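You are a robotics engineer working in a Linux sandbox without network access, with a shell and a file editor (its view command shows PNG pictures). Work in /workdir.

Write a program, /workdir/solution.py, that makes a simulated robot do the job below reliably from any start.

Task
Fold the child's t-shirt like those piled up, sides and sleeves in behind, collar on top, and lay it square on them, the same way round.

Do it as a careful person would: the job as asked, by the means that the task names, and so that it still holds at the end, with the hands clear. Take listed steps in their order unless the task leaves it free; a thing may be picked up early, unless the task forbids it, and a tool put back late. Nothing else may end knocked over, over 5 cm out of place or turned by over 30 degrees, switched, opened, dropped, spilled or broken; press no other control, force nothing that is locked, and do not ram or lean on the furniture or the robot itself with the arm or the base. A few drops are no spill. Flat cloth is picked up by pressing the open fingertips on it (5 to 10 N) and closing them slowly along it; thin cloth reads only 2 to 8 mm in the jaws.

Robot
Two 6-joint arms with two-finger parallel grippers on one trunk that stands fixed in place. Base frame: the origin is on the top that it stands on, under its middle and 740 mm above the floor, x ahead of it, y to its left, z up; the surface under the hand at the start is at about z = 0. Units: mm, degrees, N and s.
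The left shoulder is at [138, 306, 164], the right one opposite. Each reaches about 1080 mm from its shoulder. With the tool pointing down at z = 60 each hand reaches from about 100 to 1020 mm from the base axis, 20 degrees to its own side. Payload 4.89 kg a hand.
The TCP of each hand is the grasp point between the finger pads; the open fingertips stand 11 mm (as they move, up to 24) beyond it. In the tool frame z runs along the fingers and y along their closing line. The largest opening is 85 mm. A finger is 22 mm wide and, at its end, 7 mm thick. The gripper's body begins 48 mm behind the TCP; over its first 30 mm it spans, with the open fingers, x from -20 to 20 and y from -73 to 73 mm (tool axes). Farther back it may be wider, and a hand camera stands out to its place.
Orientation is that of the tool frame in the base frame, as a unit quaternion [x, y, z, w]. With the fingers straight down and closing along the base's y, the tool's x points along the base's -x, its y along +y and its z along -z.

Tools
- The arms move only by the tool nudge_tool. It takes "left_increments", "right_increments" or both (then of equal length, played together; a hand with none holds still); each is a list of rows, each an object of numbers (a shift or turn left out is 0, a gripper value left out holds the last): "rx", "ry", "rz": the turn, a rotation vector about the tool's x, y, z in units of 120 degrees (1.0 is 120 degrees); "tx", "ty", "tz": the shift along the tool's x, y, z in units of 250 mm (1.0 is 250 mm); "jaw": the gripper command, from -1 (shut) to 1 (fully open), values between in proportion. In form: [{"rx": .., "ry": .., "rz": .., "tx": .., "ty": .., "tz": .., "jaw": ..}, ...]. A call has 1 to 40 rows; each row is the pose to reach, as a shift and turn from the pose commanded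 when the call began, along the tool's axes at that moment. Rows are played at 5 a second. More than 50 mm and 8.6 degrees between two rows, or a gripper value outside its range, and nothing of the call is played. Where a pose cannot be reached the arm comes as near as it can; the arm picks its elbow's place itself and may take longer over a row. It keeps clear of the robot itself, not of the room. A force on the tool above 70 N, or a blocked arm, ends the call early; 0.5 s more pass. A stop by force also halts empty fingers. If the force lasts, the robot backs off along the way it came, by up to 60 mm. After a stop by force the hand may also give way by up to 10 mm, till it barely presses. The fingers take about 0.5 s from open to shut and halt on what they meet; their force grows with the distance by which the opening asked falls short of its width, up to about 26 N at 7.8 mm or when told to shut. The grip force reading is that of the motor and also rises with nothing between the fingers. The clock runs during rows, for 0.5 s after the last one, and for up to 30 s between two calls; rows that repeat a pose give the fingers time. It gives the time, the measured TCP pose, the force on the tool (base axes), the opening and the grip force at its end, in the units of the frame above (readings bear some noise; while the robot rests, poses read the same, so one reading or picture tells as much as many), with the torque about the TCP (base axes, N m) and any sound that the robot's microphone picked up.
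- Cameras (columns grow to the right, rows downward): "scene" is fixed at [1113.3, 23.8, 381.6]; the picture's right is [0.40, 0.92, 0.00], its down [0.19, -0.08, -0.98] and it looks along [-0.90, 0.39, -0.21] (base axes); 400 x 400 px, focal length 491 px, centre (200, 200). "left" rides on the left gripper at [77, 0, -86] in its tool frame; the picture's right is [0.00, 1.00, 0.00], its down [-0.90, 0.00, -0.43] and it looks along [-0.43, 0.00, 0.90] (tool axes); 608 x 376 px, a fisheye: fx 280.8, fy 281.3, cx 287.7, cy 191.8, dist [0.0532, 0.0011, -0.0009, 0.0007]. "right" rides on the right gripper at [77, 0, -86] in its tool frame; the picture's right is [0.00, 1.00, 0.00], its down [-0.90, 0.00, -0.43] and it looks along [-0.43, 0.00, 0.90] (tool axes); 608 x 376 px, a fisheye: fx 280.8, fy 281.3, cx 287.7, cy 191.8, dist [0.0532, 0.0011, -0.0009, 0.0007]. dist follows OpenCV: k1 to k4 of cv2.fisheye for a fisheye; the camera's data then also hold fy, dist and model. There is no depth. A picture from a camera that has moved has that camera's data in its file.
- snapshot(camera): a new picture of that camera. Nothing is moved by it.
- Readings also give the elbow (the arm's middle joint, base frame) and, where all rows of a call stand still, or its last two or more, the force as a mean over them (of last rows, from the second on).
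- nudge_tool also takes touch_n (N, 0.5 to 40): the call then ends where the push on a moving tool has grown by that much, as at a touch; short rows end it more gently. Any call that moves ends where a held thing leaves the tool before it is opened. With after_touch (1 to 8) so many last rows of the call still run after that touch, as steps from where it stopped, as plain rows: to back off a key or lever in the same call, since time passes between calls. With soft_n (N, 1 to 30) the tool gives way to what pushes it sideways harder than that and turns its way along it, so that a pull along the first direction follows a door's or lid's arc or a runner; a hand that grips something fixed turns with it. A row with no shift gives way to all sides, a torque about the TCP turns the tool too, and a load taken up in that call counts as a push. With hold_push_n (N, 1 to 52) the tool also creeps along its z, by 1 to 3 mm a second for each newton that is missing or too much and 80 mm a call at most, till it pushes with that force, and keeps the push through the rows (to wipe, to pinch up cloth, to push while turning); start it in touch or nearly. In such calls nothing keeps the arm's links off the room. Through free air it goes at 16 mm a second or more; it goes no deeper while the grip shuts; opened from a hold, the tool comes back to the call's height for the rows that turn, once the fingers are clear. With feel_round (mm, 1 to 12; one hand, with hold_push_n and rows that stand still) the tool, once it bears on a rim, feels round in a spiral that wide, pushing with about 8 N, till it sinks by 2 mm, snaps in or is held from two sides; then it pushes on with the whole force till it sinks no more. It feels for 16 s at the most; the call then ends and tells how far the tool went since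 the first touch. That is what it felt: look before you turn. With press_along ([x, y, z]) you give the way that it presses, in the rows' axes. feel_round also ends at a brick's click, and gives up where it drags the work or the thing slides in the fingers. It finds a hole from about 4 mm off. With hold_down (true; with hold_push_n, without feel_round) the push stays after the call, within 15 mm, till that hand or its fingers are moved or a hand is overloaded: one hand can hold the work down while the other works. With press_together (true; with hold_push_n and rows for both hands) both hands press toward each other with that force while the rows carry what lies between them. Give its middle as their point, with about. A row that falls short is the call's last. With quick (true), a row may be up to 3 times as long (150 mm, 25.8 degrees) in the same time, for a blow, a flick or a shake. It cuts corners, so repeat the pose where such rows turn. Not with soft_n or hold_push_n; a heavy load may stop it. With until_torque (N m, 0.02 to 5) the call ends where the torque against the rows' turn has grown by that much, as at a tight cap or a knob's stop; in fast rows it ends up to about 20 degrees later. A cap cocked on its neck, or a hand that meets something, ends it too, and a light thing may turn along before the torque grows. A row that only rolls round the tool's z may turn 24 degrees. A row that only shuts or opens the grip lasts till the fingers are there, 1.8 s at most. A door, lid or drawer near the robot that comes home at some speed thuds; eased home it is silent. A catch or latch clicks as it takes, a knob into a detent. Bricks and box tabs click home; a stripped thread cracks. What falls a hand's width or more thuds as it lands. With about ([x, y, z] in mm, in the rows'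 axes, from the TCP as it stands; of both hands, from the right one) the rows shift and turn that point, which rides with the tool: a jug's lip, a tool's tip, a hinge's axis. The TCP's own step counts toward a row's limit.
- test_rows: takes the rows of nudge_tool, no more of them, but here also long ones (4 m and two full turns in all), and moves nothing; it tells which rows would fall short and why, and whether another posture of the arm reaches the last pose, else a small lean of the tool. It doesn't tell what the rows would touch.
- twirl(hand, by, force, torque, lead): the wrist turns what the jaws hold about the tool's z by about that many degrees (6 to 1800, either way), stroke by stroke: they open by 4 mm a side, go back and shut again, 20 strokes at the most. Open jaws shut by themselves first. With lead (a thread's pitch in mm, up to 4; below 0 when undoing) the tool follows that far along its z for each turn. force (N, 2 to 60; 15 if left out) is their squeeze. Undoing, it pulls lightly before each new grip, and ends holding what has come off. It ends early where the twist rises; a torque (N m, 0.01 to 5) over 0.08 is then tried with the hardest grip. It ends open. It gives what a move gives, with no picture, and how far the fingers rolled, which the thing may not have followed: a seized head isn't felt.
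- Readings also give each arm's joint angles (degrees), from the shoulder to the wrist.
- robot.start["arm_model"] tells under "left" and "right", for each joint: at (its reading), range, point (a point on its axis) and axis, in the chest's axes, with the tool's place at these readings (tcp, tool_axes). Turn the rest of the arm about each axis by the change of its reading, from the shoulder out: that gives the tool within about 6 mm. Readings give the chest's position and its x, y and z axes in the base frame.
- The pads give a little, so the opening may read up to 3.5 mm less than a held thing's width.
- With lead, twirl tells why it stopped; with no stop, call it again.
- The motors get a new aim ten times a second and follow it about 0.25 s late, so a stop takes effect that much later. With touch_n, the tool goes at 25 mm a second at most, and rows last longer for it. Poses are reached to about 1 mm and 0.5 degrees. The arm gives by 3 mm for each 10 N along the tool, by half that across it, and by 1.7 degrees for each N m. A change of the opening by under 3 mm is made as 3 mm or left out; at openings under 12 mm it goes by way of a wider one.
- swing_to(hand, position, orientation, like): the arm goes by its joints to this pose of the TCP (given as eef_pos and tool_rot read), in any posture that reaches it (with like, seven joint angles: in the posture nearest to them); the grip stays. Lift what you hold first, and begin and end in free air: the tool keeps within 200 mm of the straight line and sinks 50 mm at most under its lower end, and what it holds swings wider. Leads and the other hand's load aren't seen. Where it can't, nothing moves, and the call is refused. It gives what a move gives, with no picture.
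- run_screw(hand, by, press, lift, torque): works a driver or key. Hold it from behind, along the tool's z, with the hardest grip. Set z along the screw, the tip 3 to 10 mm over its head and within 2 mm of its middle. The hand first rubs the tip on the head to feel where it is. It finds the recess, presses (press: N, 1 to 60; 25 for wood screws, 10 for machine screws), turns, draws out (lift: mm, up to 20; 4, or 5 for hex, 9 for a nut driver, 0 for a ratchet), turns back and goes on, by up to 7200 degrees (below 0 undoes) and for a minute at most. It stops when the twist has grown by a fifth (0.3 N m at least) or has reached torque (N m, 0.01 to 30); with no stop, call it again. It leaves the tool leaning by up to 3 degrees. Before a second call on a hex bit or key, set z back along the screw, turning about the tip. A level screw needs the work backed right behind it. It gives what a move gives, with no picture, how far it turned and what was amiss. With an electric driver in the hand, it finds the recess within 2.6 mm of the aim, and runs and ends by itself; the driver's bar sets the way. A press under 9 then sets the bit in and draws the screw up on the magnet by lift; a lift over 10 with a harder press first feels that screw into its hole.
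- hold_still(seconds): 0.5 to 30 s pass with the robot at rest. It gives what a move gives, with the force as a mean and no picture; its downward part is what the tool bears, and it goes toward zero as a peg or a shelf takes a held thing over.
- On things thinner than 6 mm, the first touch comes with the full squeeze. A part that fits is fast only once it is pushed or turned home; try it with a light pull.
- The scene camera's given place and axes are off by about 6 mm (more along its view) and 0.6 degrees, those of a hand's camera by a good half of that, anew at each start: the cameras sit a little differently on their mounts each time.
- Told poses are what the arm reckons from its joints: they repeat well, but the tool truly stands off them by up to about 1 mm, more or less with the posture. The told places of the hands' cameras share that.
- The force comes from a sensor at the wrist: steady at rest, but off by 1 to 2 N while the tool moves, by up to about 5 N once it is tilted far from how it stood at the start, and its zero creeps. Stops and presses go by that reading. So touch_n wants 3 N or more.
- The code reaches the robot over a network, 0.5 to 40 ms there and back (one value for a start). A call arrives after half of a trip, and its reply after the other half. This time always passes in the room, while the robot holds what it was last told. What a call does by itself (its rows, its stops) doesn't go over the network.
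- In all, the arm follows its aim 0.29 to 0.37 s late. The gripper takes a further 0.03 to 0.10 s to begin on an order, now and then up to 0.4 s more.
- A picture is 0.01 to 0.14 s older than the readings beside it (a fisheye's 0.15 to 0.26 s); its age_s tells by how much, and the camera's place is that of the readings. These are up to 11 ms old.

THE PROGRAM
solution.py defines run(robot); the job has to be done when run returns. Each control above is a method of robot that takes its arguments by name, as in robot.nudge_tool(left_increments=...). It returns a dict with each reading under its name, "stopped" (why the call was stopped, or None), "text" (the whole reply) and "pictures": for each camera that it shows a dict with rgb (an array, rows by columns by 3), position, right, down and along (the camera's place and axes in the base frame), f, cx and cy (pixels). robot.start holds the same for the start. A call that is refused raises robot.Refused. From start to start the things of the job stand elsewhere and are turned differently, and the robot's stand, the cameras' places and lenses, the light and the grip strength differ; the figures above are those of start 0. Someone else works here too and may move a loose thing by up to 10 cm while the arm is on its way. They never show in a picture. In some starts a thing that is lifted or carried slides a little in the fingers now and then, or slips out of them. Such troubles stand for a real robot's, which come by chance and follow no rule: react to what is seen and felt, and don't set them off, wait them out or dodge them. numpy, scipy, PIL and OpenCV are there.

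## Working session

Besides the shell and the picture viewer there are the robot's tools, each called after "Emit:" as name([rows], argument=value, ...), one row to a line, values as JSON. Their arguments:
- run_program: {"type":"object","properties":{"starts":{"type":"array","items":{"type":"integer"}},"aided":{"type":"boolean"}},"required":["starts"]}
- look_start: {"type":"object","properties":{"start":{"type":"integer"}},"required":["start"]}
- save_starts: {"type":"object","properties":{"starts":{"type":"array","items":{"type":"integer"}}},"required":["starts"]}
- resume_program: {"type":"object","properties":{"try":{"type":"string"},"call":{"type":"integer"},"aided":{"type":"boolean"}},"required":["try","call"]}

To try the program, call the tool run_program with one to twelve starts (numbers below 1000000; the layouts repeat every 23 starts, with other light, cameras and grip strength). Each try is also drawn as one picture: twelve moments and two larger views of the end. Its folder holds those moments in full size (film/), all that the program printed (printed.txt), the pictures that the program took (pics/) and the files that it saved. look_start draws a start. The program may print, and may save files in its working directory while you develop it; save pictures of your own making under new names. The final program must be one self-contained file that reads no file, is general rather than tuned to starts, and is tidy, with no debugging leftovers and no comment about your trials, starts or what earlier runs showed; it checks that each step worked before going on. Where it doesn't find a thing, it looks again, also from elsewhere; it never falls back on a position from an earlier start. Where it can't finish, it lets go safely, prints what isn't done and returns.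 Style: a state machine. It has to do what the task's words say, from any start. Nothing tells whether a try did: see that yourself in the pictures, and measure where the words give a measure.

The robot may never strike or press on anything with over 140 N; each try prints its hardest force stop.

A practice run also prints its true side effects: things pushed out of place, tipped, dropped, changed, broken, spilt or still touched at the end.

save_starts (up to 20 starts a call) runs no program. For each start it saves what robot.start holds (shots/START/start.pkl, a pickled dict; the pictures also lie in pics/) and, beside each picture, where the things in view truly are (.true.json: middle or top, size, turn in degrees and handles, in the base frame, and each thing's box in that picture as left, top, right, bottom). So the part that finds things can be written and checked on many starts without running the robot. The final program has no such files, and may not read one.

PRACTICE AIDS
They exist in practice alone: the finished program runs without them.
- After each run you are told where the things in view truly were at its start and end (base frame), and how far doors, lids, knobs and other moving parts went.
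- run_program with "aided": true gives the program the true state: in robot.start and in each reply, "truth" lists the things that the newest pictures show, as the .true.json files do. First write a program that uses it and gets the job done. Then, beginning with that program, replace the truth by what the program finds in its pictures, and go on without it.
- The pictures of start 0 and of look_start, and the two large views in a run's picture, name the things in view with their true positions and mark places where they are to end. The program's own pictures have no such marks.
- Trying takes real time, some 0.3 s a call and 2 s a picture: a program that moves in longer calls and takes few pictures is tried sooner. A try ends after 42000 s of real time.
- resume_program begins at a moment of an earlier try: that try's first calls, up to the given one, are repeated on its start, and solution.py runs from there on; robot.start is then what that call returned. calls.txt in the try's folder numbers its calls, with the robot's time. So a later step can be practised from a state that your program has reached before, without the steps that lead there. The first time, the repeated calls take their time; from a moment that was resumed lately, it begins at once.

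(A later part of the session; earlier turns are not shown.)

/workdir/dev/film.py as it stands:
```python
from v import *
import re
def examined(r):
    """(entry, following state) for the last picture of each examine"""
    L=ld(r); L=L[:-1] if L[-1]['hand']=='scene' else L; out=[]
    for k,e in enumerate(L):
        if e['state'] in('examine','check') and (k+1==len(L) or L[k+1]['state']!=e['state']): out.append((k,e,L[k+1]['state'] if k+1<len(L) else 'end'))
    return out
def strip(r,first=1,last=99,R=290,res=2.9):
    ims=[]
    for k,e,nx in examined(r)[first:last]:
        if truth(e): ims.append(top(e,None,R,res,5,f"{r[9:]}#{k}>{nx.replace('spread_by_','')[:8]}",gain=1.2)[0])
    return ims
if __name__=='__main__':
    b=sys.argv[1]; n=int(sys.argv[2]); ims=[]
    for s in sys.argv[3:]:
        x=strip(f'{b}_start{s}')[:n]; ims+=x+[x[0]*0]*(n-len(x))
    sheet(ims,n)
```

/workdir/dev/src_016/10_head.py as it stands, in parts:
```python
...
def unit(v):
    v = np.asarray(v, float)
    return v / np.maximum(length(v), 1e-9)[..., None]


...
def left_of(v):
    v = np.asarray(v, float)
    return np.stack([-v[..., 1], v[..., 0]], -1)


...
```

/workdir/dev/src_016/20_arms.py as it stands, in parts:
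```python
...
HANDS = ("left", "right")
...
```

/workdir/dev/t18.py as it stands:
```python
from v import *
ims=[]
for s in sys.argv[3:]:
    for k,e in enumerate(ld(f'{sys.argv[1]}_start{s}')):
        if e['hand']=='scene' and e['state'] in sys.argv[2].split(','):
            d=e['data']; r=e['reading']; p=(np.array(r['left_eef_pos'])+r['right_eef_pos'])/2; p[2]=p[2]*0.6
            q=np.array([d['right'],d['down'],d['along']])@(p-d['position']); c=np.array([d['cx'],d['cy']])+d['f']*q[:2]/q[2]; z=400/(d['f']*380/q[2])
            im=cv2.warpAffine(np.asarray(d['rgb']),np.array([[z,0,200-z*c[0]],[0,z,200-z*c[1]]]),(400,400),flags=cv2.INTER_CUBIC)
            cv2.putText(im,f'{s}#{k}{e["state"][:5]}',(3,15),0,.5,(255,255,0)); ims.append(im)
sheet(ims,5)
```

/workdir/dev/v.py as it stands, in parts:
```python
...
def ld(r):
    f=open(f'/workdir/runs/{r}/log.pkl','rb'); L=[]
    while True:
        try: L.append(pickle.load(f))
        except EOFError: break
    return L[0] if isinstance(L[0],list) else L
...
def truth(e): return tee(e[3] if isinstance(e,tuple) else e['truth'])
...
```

Emit:
run_program(starts=[184,185,186,187,188,191,192,194,198,200,195,197], aided=true)

```text
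start 184: the program ran to its end; ended at 246 s after 106 calls; force stops 0; side effects: none; picture: runs/017_start184/film.png
truly, at the start (base frame, mm): small t-shirt middle [474.0, 533.0, 32.0], its own corners (two of the hem, then the upper outer ends) [[561.0, 481.0, 6.0], [511.0, 555.0, 2.0], [479.0, 634.0, 3.0], [428.0, 444.0, 1.0]], the middle of its top edge [380.0, 583.0, 9.0], 23% lying open; folded t-shirt middle [708.0, 291.0, 30.0], turned 42.0 degrees; folded t-shirt middle [709.0, 288.0, 10.0], turned 40.0 degrees
truly, at the end (base frame, mm): small t-shirt middle [716.0, 287.0, 51.0], its own corners (two of the hem, then the upper outer ends) [[635.0, 348.0, 51.0], [696.0, 381.0, 53.0], [691.0, 337.0, 53.0], [714.0, 333.0, 56.0]], the middle of its top edge [646.0, 353.0, 52.0], 30% lying open
done: the shirt lies folded on the pile
survey draw_out ends corner cuffs corner cuffs cuffs hem tuck tuck fold_in_half stack check t=246

start 185: the program ran to its end; ended at 196 s after 89 calls; force stops 0; side effects: none; picture: runs/017_start185/film.png
truly, at the start (base frame, mm): small t-shirt middle [481.0, 508.0, 32.0], its own corners (two of the hem, then the upper outer ends) [[581.0, 496.0, 6.0], [505.0, 543.0, 2.0], [443.0, 602.0, 3.0], [476.0, 407.0, 1.0]], the middle of its top edge [375.0, 514.0, 9.0], 23% lying open
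truly, at the end (base frame, mm): small t-shirt middle [676.0, 319.0, 54.0], its own corners (two of the hem, then the upper outer ends) [[573.0, 320.0, 48.0], [619.0, 400.0, 47.0], [638.0, 338.0, 46.0], [642.0, 357.0, 54.0]], the middle of its top edge [595.0, 371.0, 46.0], 29% lying open
done: the shirt lies folded on the pile
survey draw_out ends corner cuffs hem tuck tuck fold_in_half stack check t=196

start 186: the program ran to its end; ended at 195 s after 87 calls; force stops 0; side effects: none; picture: runs/017_start186/film.png
truly, at the start (base frame, mm): small t-shirt middle [529.0, 561.0, 32.0], its own corners (two of the hem, then the upper outer ends) [[616.0, 509.0, 6.0], [566.0, 583.0, 2.0], [534.0, 663.0, 3.0], [483.0, 472.0, 1.0]], the middle of its top edge [436.0, 611.0, 9.0], 23% lying open; folded t-shirt middle [688.0, 343.0, 30.0], turned 53.0 degrees; folded t-shirt middle [687.0, 338.0, 10.0], turned 52.0 degrees
truly, at the end (base frame, mm): small t-shirt middle [700.0, 340.0, 52.0], its own corners (two of the hem, then the upper outer ends) [[607.0, 366.0, 49.0], [650.0, 451.0, 49.0], [655.0, 345.0, 48.0], [692.0, 370.0, 53.0]], the middle of its top edge [634.0, 404.0, 48.0], 29% lying open
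done: the shirt lies folded on the pile
survey draw_out ends corner cuffs hem tuck tuck fold_in_half stack check t=195

start 187: the program ran to its end; ended at 213 s after 95 calls; force stops 0; side effects: none; picture: runs/017_start187/film.png
truly, at the start (base frame, mm): small t-shirt middle [488.0, 551.0, 32.0], its own corners (two of the hem, then the upper outer ends) [[570.0, 492.0, 6.0], [526.0, 570.0, 2.0], [502.0, 652.0, 3.0], [434.0, 466.0, 1.0]], the middle of its top edge [399.0, 609.0, 9.0], 23% lying open
truly, at the end (base frame, mm): small t-shirt middle [710.0, 291.0, 53.0], its own corners (two of the hem, then the upper outer ends) [[660.0, 292.0, 73.0], [652.0, 361.0, 50.0], [660.0, 311.0, 49.0], [682.0, 297.0, 58.0]], the middle of its top edge [638.0, 350.0, 46.0], 29% lying open
done: the shirt lies folded on the pile
survey draw_out ends corner cuffs hem tuck tuck tuck_again fold_in_half stack check t=212

start 188: the program ran to its end; ended at 304 s after 134 calls; force stops 0; side effects: none; picture: runs/017_start188/film.png
truly, at the start (base frame, mm): small t-shirt middle [485.0, 547.0, 32.0], its own corners (two of the hem, then the upper outer ends) [[577.0, 504.0, 6.0], [519.0, 572.0, 2.0], [479.0, 648.0, 3.0], [448.0, 453.0, 1.0]], the middle of its top edge [386.0, 586.0, 9.0], 23% lying open; folded t-shirt middle [718.0, 303.0, 30.0], turned 39.0 degrees
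truly, at the end (base frame, mm): small t-shirt middle [723.0, 300.0, 52.0], its own corners (two of the hem, then the upper outer ends) [[626.0, 359.0, 57.0], [704.0, 403.0, 54.0], [677.0, 318.0, 46.0], [700.0, 343.0, 57.0]], the middle of its top edge [671.0, 369.0, 47.0], 30% lying open
done: the shirt lies folded on the pile
survey draw_out ends corner cuffs hem tuck draw_out ends corner cuffs hem tuck tuck fold_in_half stack check t=304

start 191: the program ran to its end; ended at 200 s after 86 calls; force stops 0; side effects: none; picture: runs/017_start191/film.png
truly, at the start (base frame, mm): small t-shirt middle [477.0, 497.0, 32.0], its own corners (two of the hem, then the upper outer ends) [[574.0, 468.0, 6.0], [507.0, 527.0, 2.0], [457.0, 596.0, 3.0], [454.0, 399.0, 1.0]], the middle of its top edge [374.0, 522.0, 9.0], 23% lying open; folded t-shirt middle [701.0, 312.0, 30.0], turned 37.0 degrees; folded t-shirt middle [702.0, 307.0, 10.0], turned 36.0 degrees
truly, at the end (base frame, mm): small t-shirt middle [708.0, 304.0, 53.0], its own corners (two of the hem, then the upper outer ends) [[615.0, 342.0, 46.0], [699.0, 385.0, 61.0], [679.0, 333.0, 46.0], [679.0, 345.0, 48.0]], the middle of its top edge [665.0, 387.0, 44.0], 30% lying open
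done: the shirt lies folded on the pile
survey draw_out ends corner cuffs hem tuck tuck fold_in_half stack check t=200

start 192: the program ran to its end; ended at 192 s after 86 calls; force stops 0; side effects: none; picture: runs/017_start192/film.png
truly, at the start (base frame, mm): small t-shirt middle [497.0, 547.0, 32.0], its own corners (two of the hem, then the upper outer ends) [[591.0, 509.0, 6.0], [530.0, 574.0, 2.0], [487.0, 648.0, 3.0], [465.0, 451.0, 1.0]], the middle of its top edge [397.0, 581.0, 9.0], 23% lying open; folded t-shirt middle [662.0, 336.0, 30.0], turned 47.0 degrees; folded t-shirt middle [663.0, 333.0, 10.0], turned 46.0 degrees
truly, at the end (base frame, mm): small t-shirt middle [664.0, 338.0, 51.0], its own corners (two of the hem, then the upper outer ends) [[559.0, 369.0, 49.0], [615.0, 440.0, 49.0], [637.0, 372.0, 48.0], [618.0, 354.0, 49.0]], the middle of its top edge [608.0, 398.0, 47.0], 30% lying open
done: the shirt lies folded on the pile
survey draw_out ends corner cuffs hem tuck tuck fold_in_half stack check t=192

start 194: the program ran to its end; ended at 262 s after 114 calls; force stops 0; side effects: none; picture: runs/017_start194/film.png
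truly, at the start (base frame, mm): small t-shirt middle [468.0, 515.0, 32.0], its own corners (two of the hem, then the upper outer ends) [[541.0, 444.0, 6.0], [509.0, 528.0, 2.0], [497.0, 613.0, 3.0], [403.0, 439.0, 1.0]], the middle of its top edge [389.0, 585.0, 9.0], 23% lying open; folded t-shirt middle [706.0, 284.0, 30.0], turned 55.0 degrees
truly, at the end (base frame, mm): small t-shirt middle [432.0, 49.0, 11.0], its own corners (two of the hem, then the upper outer ends) [[430.0, 29.0, 2.0], [422.0, 292.0, 2.0], [245.0, 47.0, 9.0], [550.0, -55.0, 1.0]], the middle of its top edge [431.0, -95.0, 2.0], 52% lying open
not done: the shirt is not folded and on the pile
survey draw_out ends corner cuffs hem tuck tuck fold_in_half draw_out ends corner cuffs corner cuffs TIMEOUT t=262

start 198: the program ran to its end; ended at 200 s after 86 calls; force stops 0; side effects: none; picture: runs/017_start198/film.png
truly, at the start (base frame, mm): small t-shirt middle [482.0, 544.0, 32.0], its own corners (two of the hem, then the upper outer ends) [[579.0, 516.0, 6.0], [512.0, 574.0, 2.0], [461.0, 644.0, 3.0], [460.0, 446.0, 1.0]], the middle of its top edge [379.0, 568.0, 10.0], 23% lying open; folded t-shirt middle [661.0, 321.0, 30.0], turned 36.0 degrees; folded t-shirt middle [663.0, 317.0, 10.0], turned 34.0 degrees
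truly, at the end (base frame, mm): small t-shirt middle [671.0, 309.0, 51.0], its own corners (two of the hem, then the upper outer ends) [[568.0, 375.0, 46.0], [655.0, 427.0, 41.0], [649.0, 355.0, 48.0], [675.0, 340.0, 52.0]], the middle of its top edge [624.0, 366.0, 46.0], 31% lying open
done: the shirt lies folded on the pile
survey draw_out ends corner cuffs hem tuck tuck fold_in_half stack check t=200

start 200: the program ran to its end; ended at 196 s after 86 calls; force stops 0; side effects: none; picture: runs/017_start200/film.png
truly, at the start (base frame, mm): small t-shirt middle [504.0, 484.0, 32.0], its own corners (two of the hem, then the upper outer ends) [[594.0, 437.0, 6.0], [540.0, 508.0, 2.0], [504.0, 586.0, 3.0], [462.0, 393.0, 1.0]], the middle of its top edge [408.0, 529.0, 9.0], 23% lying open
truly, at the end (base frame, mm): small t-shirt middle [724.0, 321.0, 52.0], its own corners (two of the hem, then the upper outer ends) [[635.0, 363.0, 50.0], [682.0, 428.0, 53.0], [678.0, 335.0, 46.0], [730.0, 356.0, 52.0]], the middle of its top edge [658.0, 379.0, 48.0], 29% lying open
done: the shirt lies folded on the pile
survey draw_out ends corner cuffs hem tuck tuck fold_in_half stack check t=196

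start 195: the program ran to its end; ended at 266 s after 85 calls; force stops 0; side effects: none; picture: runs/017_start195/film.png
truly, at the start (base frame, mm): small t-shirt middle [189.0, 210.0, 32.0], its own corners (two of the hem, then the upper outer ends) [[270.0, 149.0, 6.0], [228.0, 228.0, 2.0], [205.0, 311.0, 3.0], [134.0, 126.0, 1.0]], the middle of its top edge [102.0, 270.0, 9.0], 23% lying open; folded t-shirt middle [385.0, 43.0, 30.0], turned 26.0 degrees; folded t-shirt middle [388.0, 38.0, 10.0], turned 25.0 degrees
truly, at the end (base frame, mm): small t-shirt middle [217.0, -71.0, 14.0], its own corners (two of the hem, then the upper outer ends) [[258.0, -78.0, 2.0], [82.0, 87.0, 11.0], [141.0, -95.0, 1.0], [382.0, -204.0, 11.0]], the middle of its top edge [263.0, -157.0, 2.0], 42% lying open
spread_by_cuffs: the arms have no room for the move
spread_by_cuffs: the arms have no room for the move
spread_by_corner: the arms have no room for the move
not done: the shirt is not folded and on the pile
survey draw_out ends cuffs cuffs recover hem hem cuffs recover corner cuffs recover draw_out TIMEOUT t=266

start 197: the program ran to its end; ended at 262 s after 80 calls; force stops 0; side effects: none; picture: runs/017_start197/film.png
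truly, at the start (base frame, mm): small t-shirt middle [208.0, 184.0, 32.0], its own corners (two of the hem, then the upper outer ends) [[298.0, 136.0, 6.0], [244.0, 207.0, 2.0], [208.0, 285.0, 3.0], [166.0, 92.0, 1.0]], the middle of its top edge [112.0, 229.0, 9.0], 23% lying open; folded t-shirt middle [420.0, 58.0, 30.0], turned 47.0 degrees; folded t-shirt middle [420.0, 55.0, 10.0], turned 46.0 degrees
truly, at the end (base frame, mm): small t-shirt middle [228.0, -140.0, 5.0], its own corners (two of the hem, then the upper outer ends) [[25.0, -153.0, 9.0], [218.0, 42.0, 13.0], [398.0, -70.0, 1.0], [159.0, -356.0, 13.0]], the middle of its top edge [363.0, -250.0, 2.0], 84% lying open
spread_by_hem: the arms have no room for the move
not done: the shirt is not folded and on the pile
survey draw_out ends cuffs hem recover corner cuffs cuffs hem TIMEOUT t=262
```

```bash
cd /workdir/dev; rm -f ../view/a.png; python prof.py 017 184 187 192 185 188 194 200 186 191 198; for n in 184 187 192 185 188 194 200 186 191 198; do echo $n $(grep -A9 -E "== (fold_in_half|stack)" ../runs/017_start$n/dev.txt | grep -E "rows=14" | grep -oE " w[0-9]\.[0-9] g[0-9]+" | tr '\n' ' ') $(grep "ON PILE" ../runs/017_start$n/dev.txt); done
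```

```text
184 strip 170 166 162 166 170 max173 h[-34, 35, -41, 36] | half 164 178 188 194 max194 h[-47, 57, -2, 24] | pile 169 177 194 201 max201 h[-26, 41, 10, 26]
187 strip 166 166 161 161 167 max174 h[-37, 70, 20, -6] | half 163 168 183 190 max191 h[-61, 39, -7, -11] | pile 159 168 185 188 max192 h[-18, 33, -2, -1]
192 strip 173 169 169 166 170 max175 h[-39, 31, -16, 21] | half 168 177 198 202 max205 h[-61, 64, 5, -11] | pile 166 180 197 194 max204 h[-40, 49, 13, -12]
185 strip 169 159 157 162 173 max176 h[-43, 21, -29, 22] | half 155 167 181 195 max195 h[-66, 42, -6, 23] | pile 155 170 190 199 max200 h[-52, 39, -3, 14]
188 strip 174 171 161 166 173 max181 h[-83, 40, -45, 41] | half 161 170 184 190 max192 h[-57, 47, -22, 19] | pile 161 170 188 191 max193 h[-38, 51, -19, 13]
194 strip 172 162 156 159 163 max172 h[-45, 29, -25, 33] | half 160 174 195 214 max218 h[-108, 29, -28, 31]
200 strip 175 163 161 163 168 max176 h[-56, 31, -48, 32] | half 157 173 191 197 max199 h[-57, 47, -28, 31] | pile 160 174 191 197 max198 h[-32, 46, -23, 26]
186 strip 180 163 166 166 171 max184 h[-36, 63, -37, 36] | half 167 170 182 180 max185 h[-32, 54, -23, 27] | pile 163 173 181 185 max189 h[-26, 67, -15, 27]
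191 strip 173 170 164 166 167 max179 h[-43, 48, -37, 25] | half 166 172 183 188 max191 h[-43, 44, -12, 12] | pile 164 178 191 203 max204 h[-56, 36, -9, -2]
198 strip 168 167 164 161 167 max175 h[-63, 36, -42, 28] | half 157 175 188 194 max198 h[-65, 57, -13, 29] | pile 162 181 196 183 max201 h[-49, 51, 5, 18]
184 w6.8 g6 w5.6 g26 w7.2 g13 w7.2 g17 ON PILE [ 1. -4.] -3.2
187 w6.4 g14 w7.2 g10 w7.6 g9 w7.2 g13 ON PILE [-3. 3.] 1.7
192 w7.2 g17 w6.7 g10 w6.7 g17 w6.5 g14 ON PILE [-4. 6.] 1.3
185 w5.6 g16 w6.4 g14 w5.6 g16 w6.4 g13 w6.7 g19 w5.9 g15 ON PILE [-4. -3.] 2.5
188 w6.1 g9 w6.8 g17 w7.2 g16 w6.8 g19 ON PILE [ 2. -0.] -3.7
194 w8.0 g5 w6.1 g29
200 w7.6 g5 w6.3 g21 w6.9 g19 w6.9 g19 ON PILE [ 5. -7.] -1.8
186 w6.5 g15 w6.8 g19 w6.8 g19 w7.6 g21 ON PILE [ 3. -6.] 1.0
191 w6.8 g15 w6.0 g15 w6.8 g18 w6.0 g13 ON PILE [ 3. -5.] -1.3
198 w6.8 g23 w6.5 g18 w6.5 g18 w7.1 g23 ON PILE [ 2. -8.] -2.1
```

View /workdir/view/a.png

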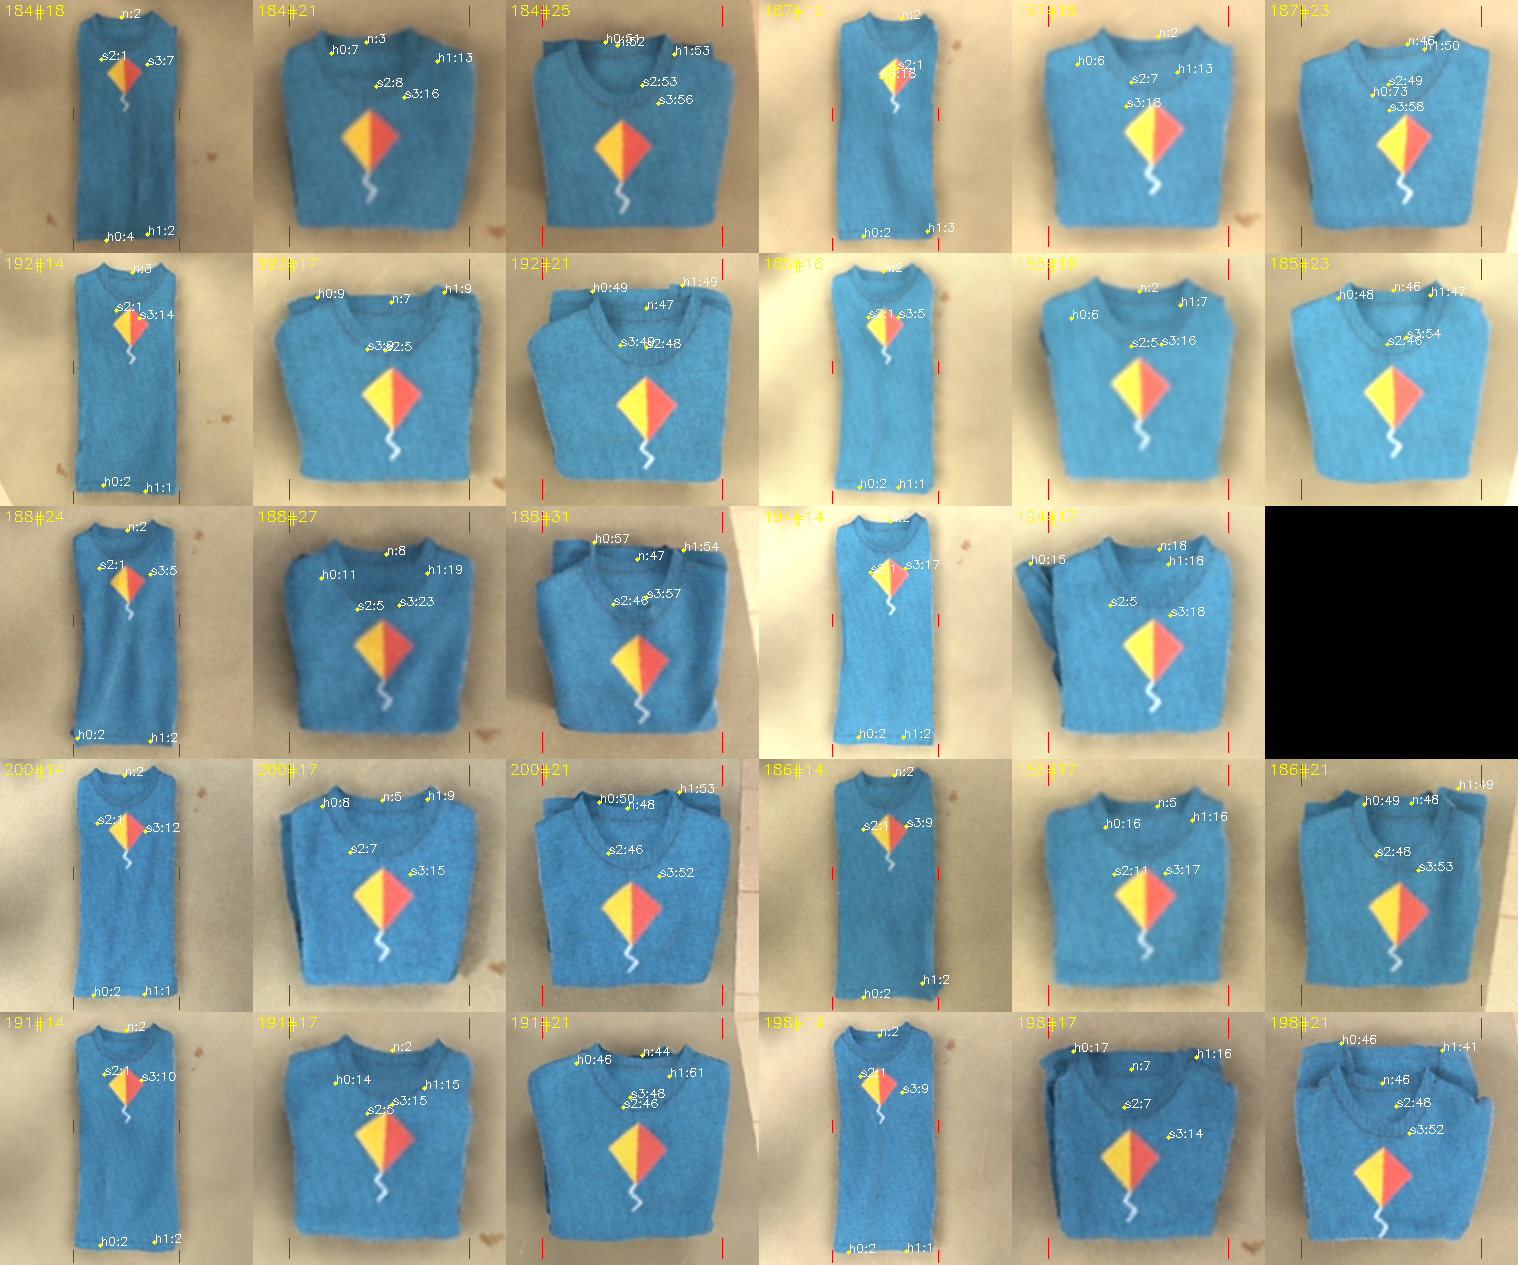

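```bash
cd /workdir/dev; cat > t24.py <<'EOF'
from v import *
for r in sys.argv[1:]:
    L=ld(r); out=[]
    ks=[k for k,e in enumerate(L) if e['state']=='fold_in_half' and e['hand']=='scene']
    if not ks: continue
    k=ks[-1]
    def rel(e,g):
        t=truth(e)
        if not t: return '-'
        a,b=(np.array(g['reading'][h+'_eef_pos']) for h in HANDS); x=unit((b-a)[:2]); P=np.array(t['own_corners']+[t['neck']]); q=P[:,:2]@x
        if q[1]<q[0]: q=-q
        return 'h%4d s%4d'%(q[1]-q[0],q[3]-q[2])+(' y'+str(((P[:,:2]-a[:2])@left_of(x)).round().astype(int).tolist())+' z'+str((P[:,2]-a[2]+24).round().astype(int).tolist()) if e['hand']=='scene' else '')
    out=[rel(L[k-1],L[k-1]),rel(L[k],L[k]),rel(L[k+1],L[k])]
    ks=[k for k,e in enumerate(L) if e['state']=='stack' and e['hand']=='scene']
    if ks: k=ks[-1]; out+=[rel(L[k],L[k])[:11],rel(L[k+1],L[k])]
    print(r[-3:],' | '.join(out))
EOF
python t24.py 016_start{161,162,163,164,165,166,167,170,178,179} 017_start{184,187,192,185,188,194,200,186,191,198}; rm -f ../view/a.png; python t18.py 017 fold_in_half 184 187 192 185 188 194 200 186 191 198
```

```text
161 h  61 s  66 | h  99 s  30 y[2, -2, 15, -4, -31] z[-177, -178, -116, -100, -163] | h 116 s  28 | h  83 s  13 | h  86 s  13
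162 h  59 s  84 | h  83 s  65 y[7, 14, 9, -15, -32] z[-180, -176, -130, -100, -169] | h 100 s  62 | h 104 s  10 | h 111 s   5
163 h  56 s -19 | h  93 s -15 y[14, 27, -19, 1, -28] z[-164, -160, -112, -109, -185] | h  97 s -14 | h  98 s -11 | h 102 s -11
164 h  60 s   6 | h 107 s   0 y[-9, 7, -16, -9, -44] z[-176, -178, -117, -102, -166] | h 125 s -23 | h  96 s -14 | h 103 s  -8
165 h  55 s  54 | h  97 s  29 y[4, 23, 9, -11, -35] z[-168, -173, -143, -113, -173] | h 112 s  19 | h  84 s  14 | h  85 s  11
166 h  86 s  71 | h 121 s  25 y[9, 5, 19, -4, -29] z[-184, -178, -123, -118, -166] | h 142 s  26 | h 120 s  -1 | h 124 s   0
167 h  45 s  25 | h 101 s  22 y[-29, -18, -5, -1, 22] z[-164, -170, -122, -102, -174] | h 141 s  27 | h 120 s  39 | h 148 s  44
170 h  46 s -35 | h  60 s -33 y[-8, -18, 21, 6, 25] z[-177, -171, -77, -93, -170] | h  73 s -38 | h  50 s -30 | h  64 s -43
178 h  65 s -33 | h 164 s -33 y[16, 21, -20, 16, -20] z[-175, -163, -78, -121, -175] | h 199 s -42
179 h  49 s  57 | h  81 s  47 y[21, 23, 7, -8, -21] z[-174, -176, -104, -85, -162] | h 103 s  57 | h 131 s  11 | h 160 s   5
184 h  69 s  78 | h  93 s  43 y[14, 8, 12, -10, -24] z[-173, -166, -128, -116, -177] | h 105 s  27 | h  53 s  19 | h  67 s  14
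187 h 107 s -27 | h  84 s  -6 y[17, 10, 16, -5, -26] z[-161, -163, -126, -91, -171] | h 100 s  -4 | h  59 s   0 | h  50 s   1
192 h  71 s  38 | h 104 s  -5 y[7, 9, 14, 0, -31] z[-172, -178, -117, -116, -163] | h 126 s -17 | h  79 s -19 | h  90 s -26
185 h  65 s  52 | h  91 s  33 y[12, 14, 13, -3, -30] z[-165, -173, -128, -121, -174] | h 107 s  29 | h  73 s  18 | h  92 s  18
188 h 123 s  87 | h  99 s  59 y[11, 0, 8, -10, -24] z[-173, -172, -115, -110, -166] | h 105 s  41 | h  72 s  35 | h  87 s  33
194 h  75 s  59 | h  93 s  62 y[28, 35, 19, -5, -15] z[-172, -171, -111, -100, -170] | h 137 s  59
200 h  87 s  81 | h  94 s  62 y[29, 26, 15, -3, -22] z[-174, -176, -114, -88, -166] | h 105 s  58 | h  68 s  48 | h  79 s  50
186 h 100 s  73 | h  89 s  55 y[26, 24, 8, -8, -23] z[-173, -178, -111, -94, -167] | h  86 s  51 | h  88 s  43 | h  94 s  41
191 h  92 s  62 | h  80 s  36 y[27, 10, 15, 3, -21] z[-159, -162, -113, -110, -171] | h  88 s  24 | h  79 s  15 | h  90 s   8
198 h  99 s  71 | h 105 s  50 y[40, 24, 13, -3, -23] z[-185, -179, -118, -81, -159] | h 123 s  43 | h  87 s  11 | h  96 s   5
```

View /workdir/view/a.png

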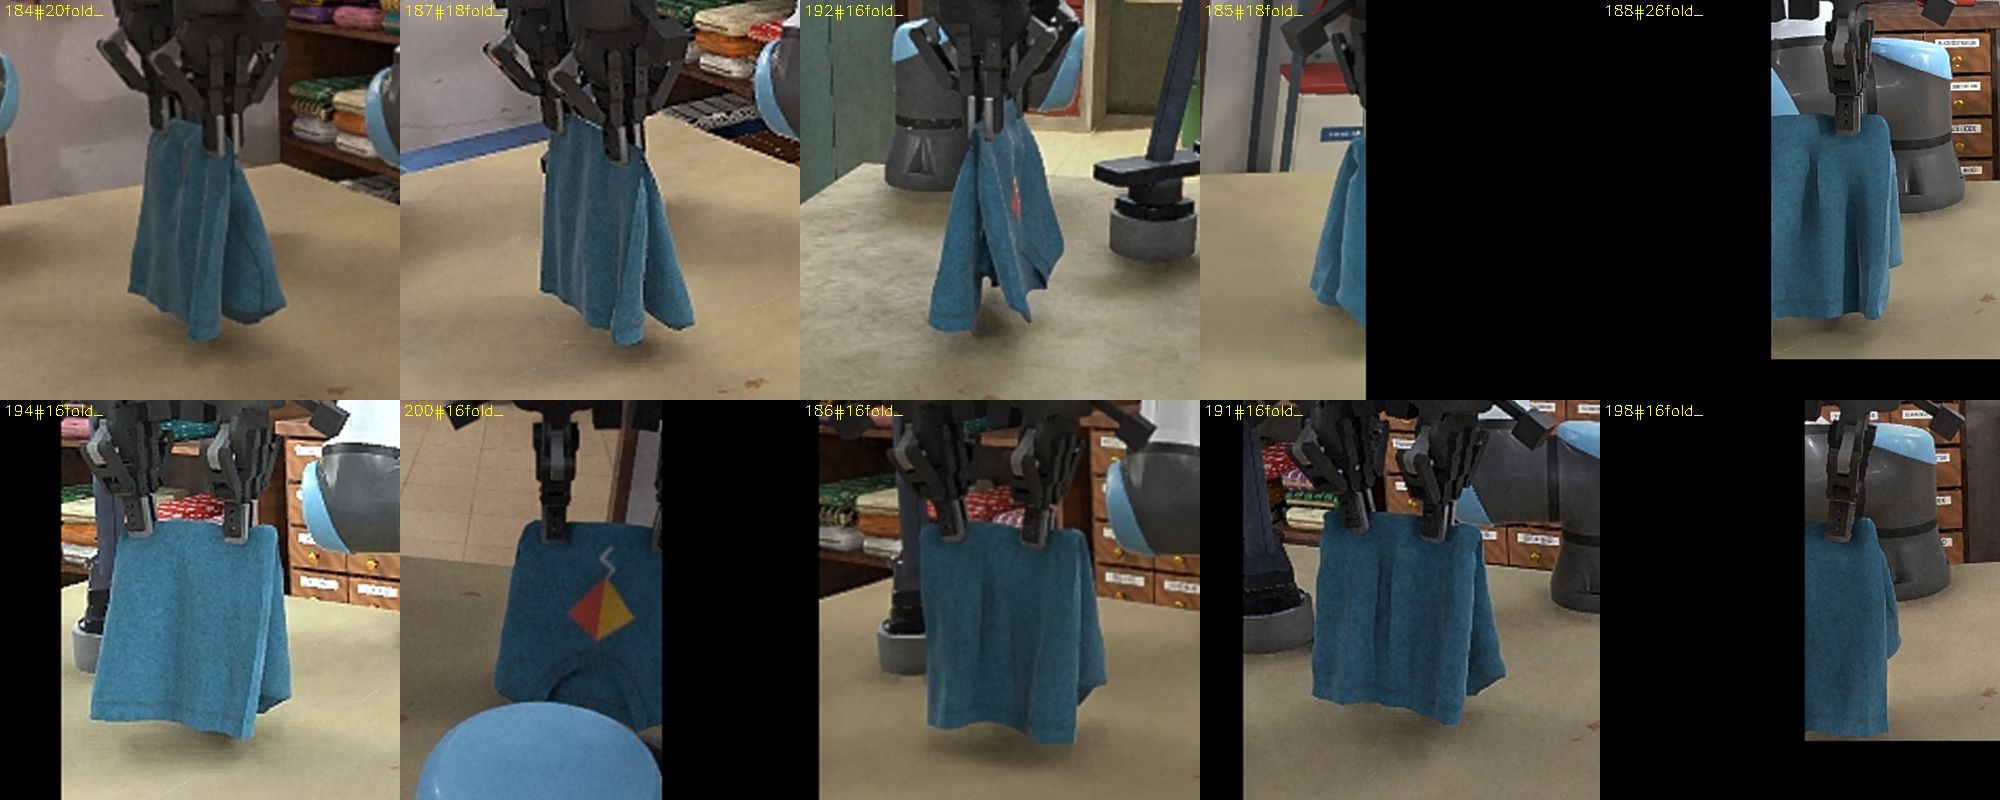

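```bash
cd /workdir; ls; ls dev src runs | head -150; wc -l src/*
```

```text
dev
pics
runs
shots
solution.py
src
start0
view
dev:
b1.py
b2.py
b3.py
base.py
e1.py
e2.py
e3.py
e4.py
film.py
fin.py
hooks.py
hooks_tail.py
m1.txt
m2.txt
mk.sh
mock.py
overview.py
prof.py
reach.py
src_009
src_014
src_016
t1.py
t10.py
t11.py
t12.py
t13.py
t14.py
t15.py
t16.py
t17.py
t18.py
t19.py
t2.py
t20.py
t21.py
t22.py
t23.py
t24.py
t3.py
t4.py
t5.py
t6.py
t7.py
t8.py
t9.py
v.py
x1.py
x2.py
x3.py

runs:
002_start1
004_start0
005_start0
005_start11
005_start23
005_start5
006_start0
006_start1
006_start17
006_start18
006_start19
006_start2
006_start22
006_start3
006_start42
006_start45
006_start5
006_start6
007_start3
008_start18
009_start115
009_start116
009_start118
009_start119
009_start120
009_start121
009_start122
009_start123
009_start124
009_start127
009_start132
009_start133
010_start132
011_start132
012_start17
012_start18
012_start19
013_start11
014_start138
014_start139
014_start142
014_start143
014_start144
014_start146
014_start147
014_start149
014_start151
014_start155
014_start156
014_start160
015_start0
015_start1
015_start2
015_start3
015_start4
015_start5
016_start161
016_start162
016_start163
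016_start164
016_start165
016_start166
016_start167
016_start170
016_start172
016_start174
016_start178
016_start179
017_start184
017_start185
017_start186
017_start187
017_start188
017_start191
017_start192
017_start194
017_start195
017_start197
017_start198
017_start200

src:
10_head.py
20_arms.py
30_camera.py
40_scene.py
50_shirt.py
60_plan.py
70_hands.py
80_job.py
   75 src/10_head.py
  241 src/20_arms.py
  122 src/30_camera.py
  139 src/40_scene.py
  139 src/50_shirt.py
  307 src/60_plan.py
   80 src/70_hands.py
  388 src/80_job.py
 1491 total
```

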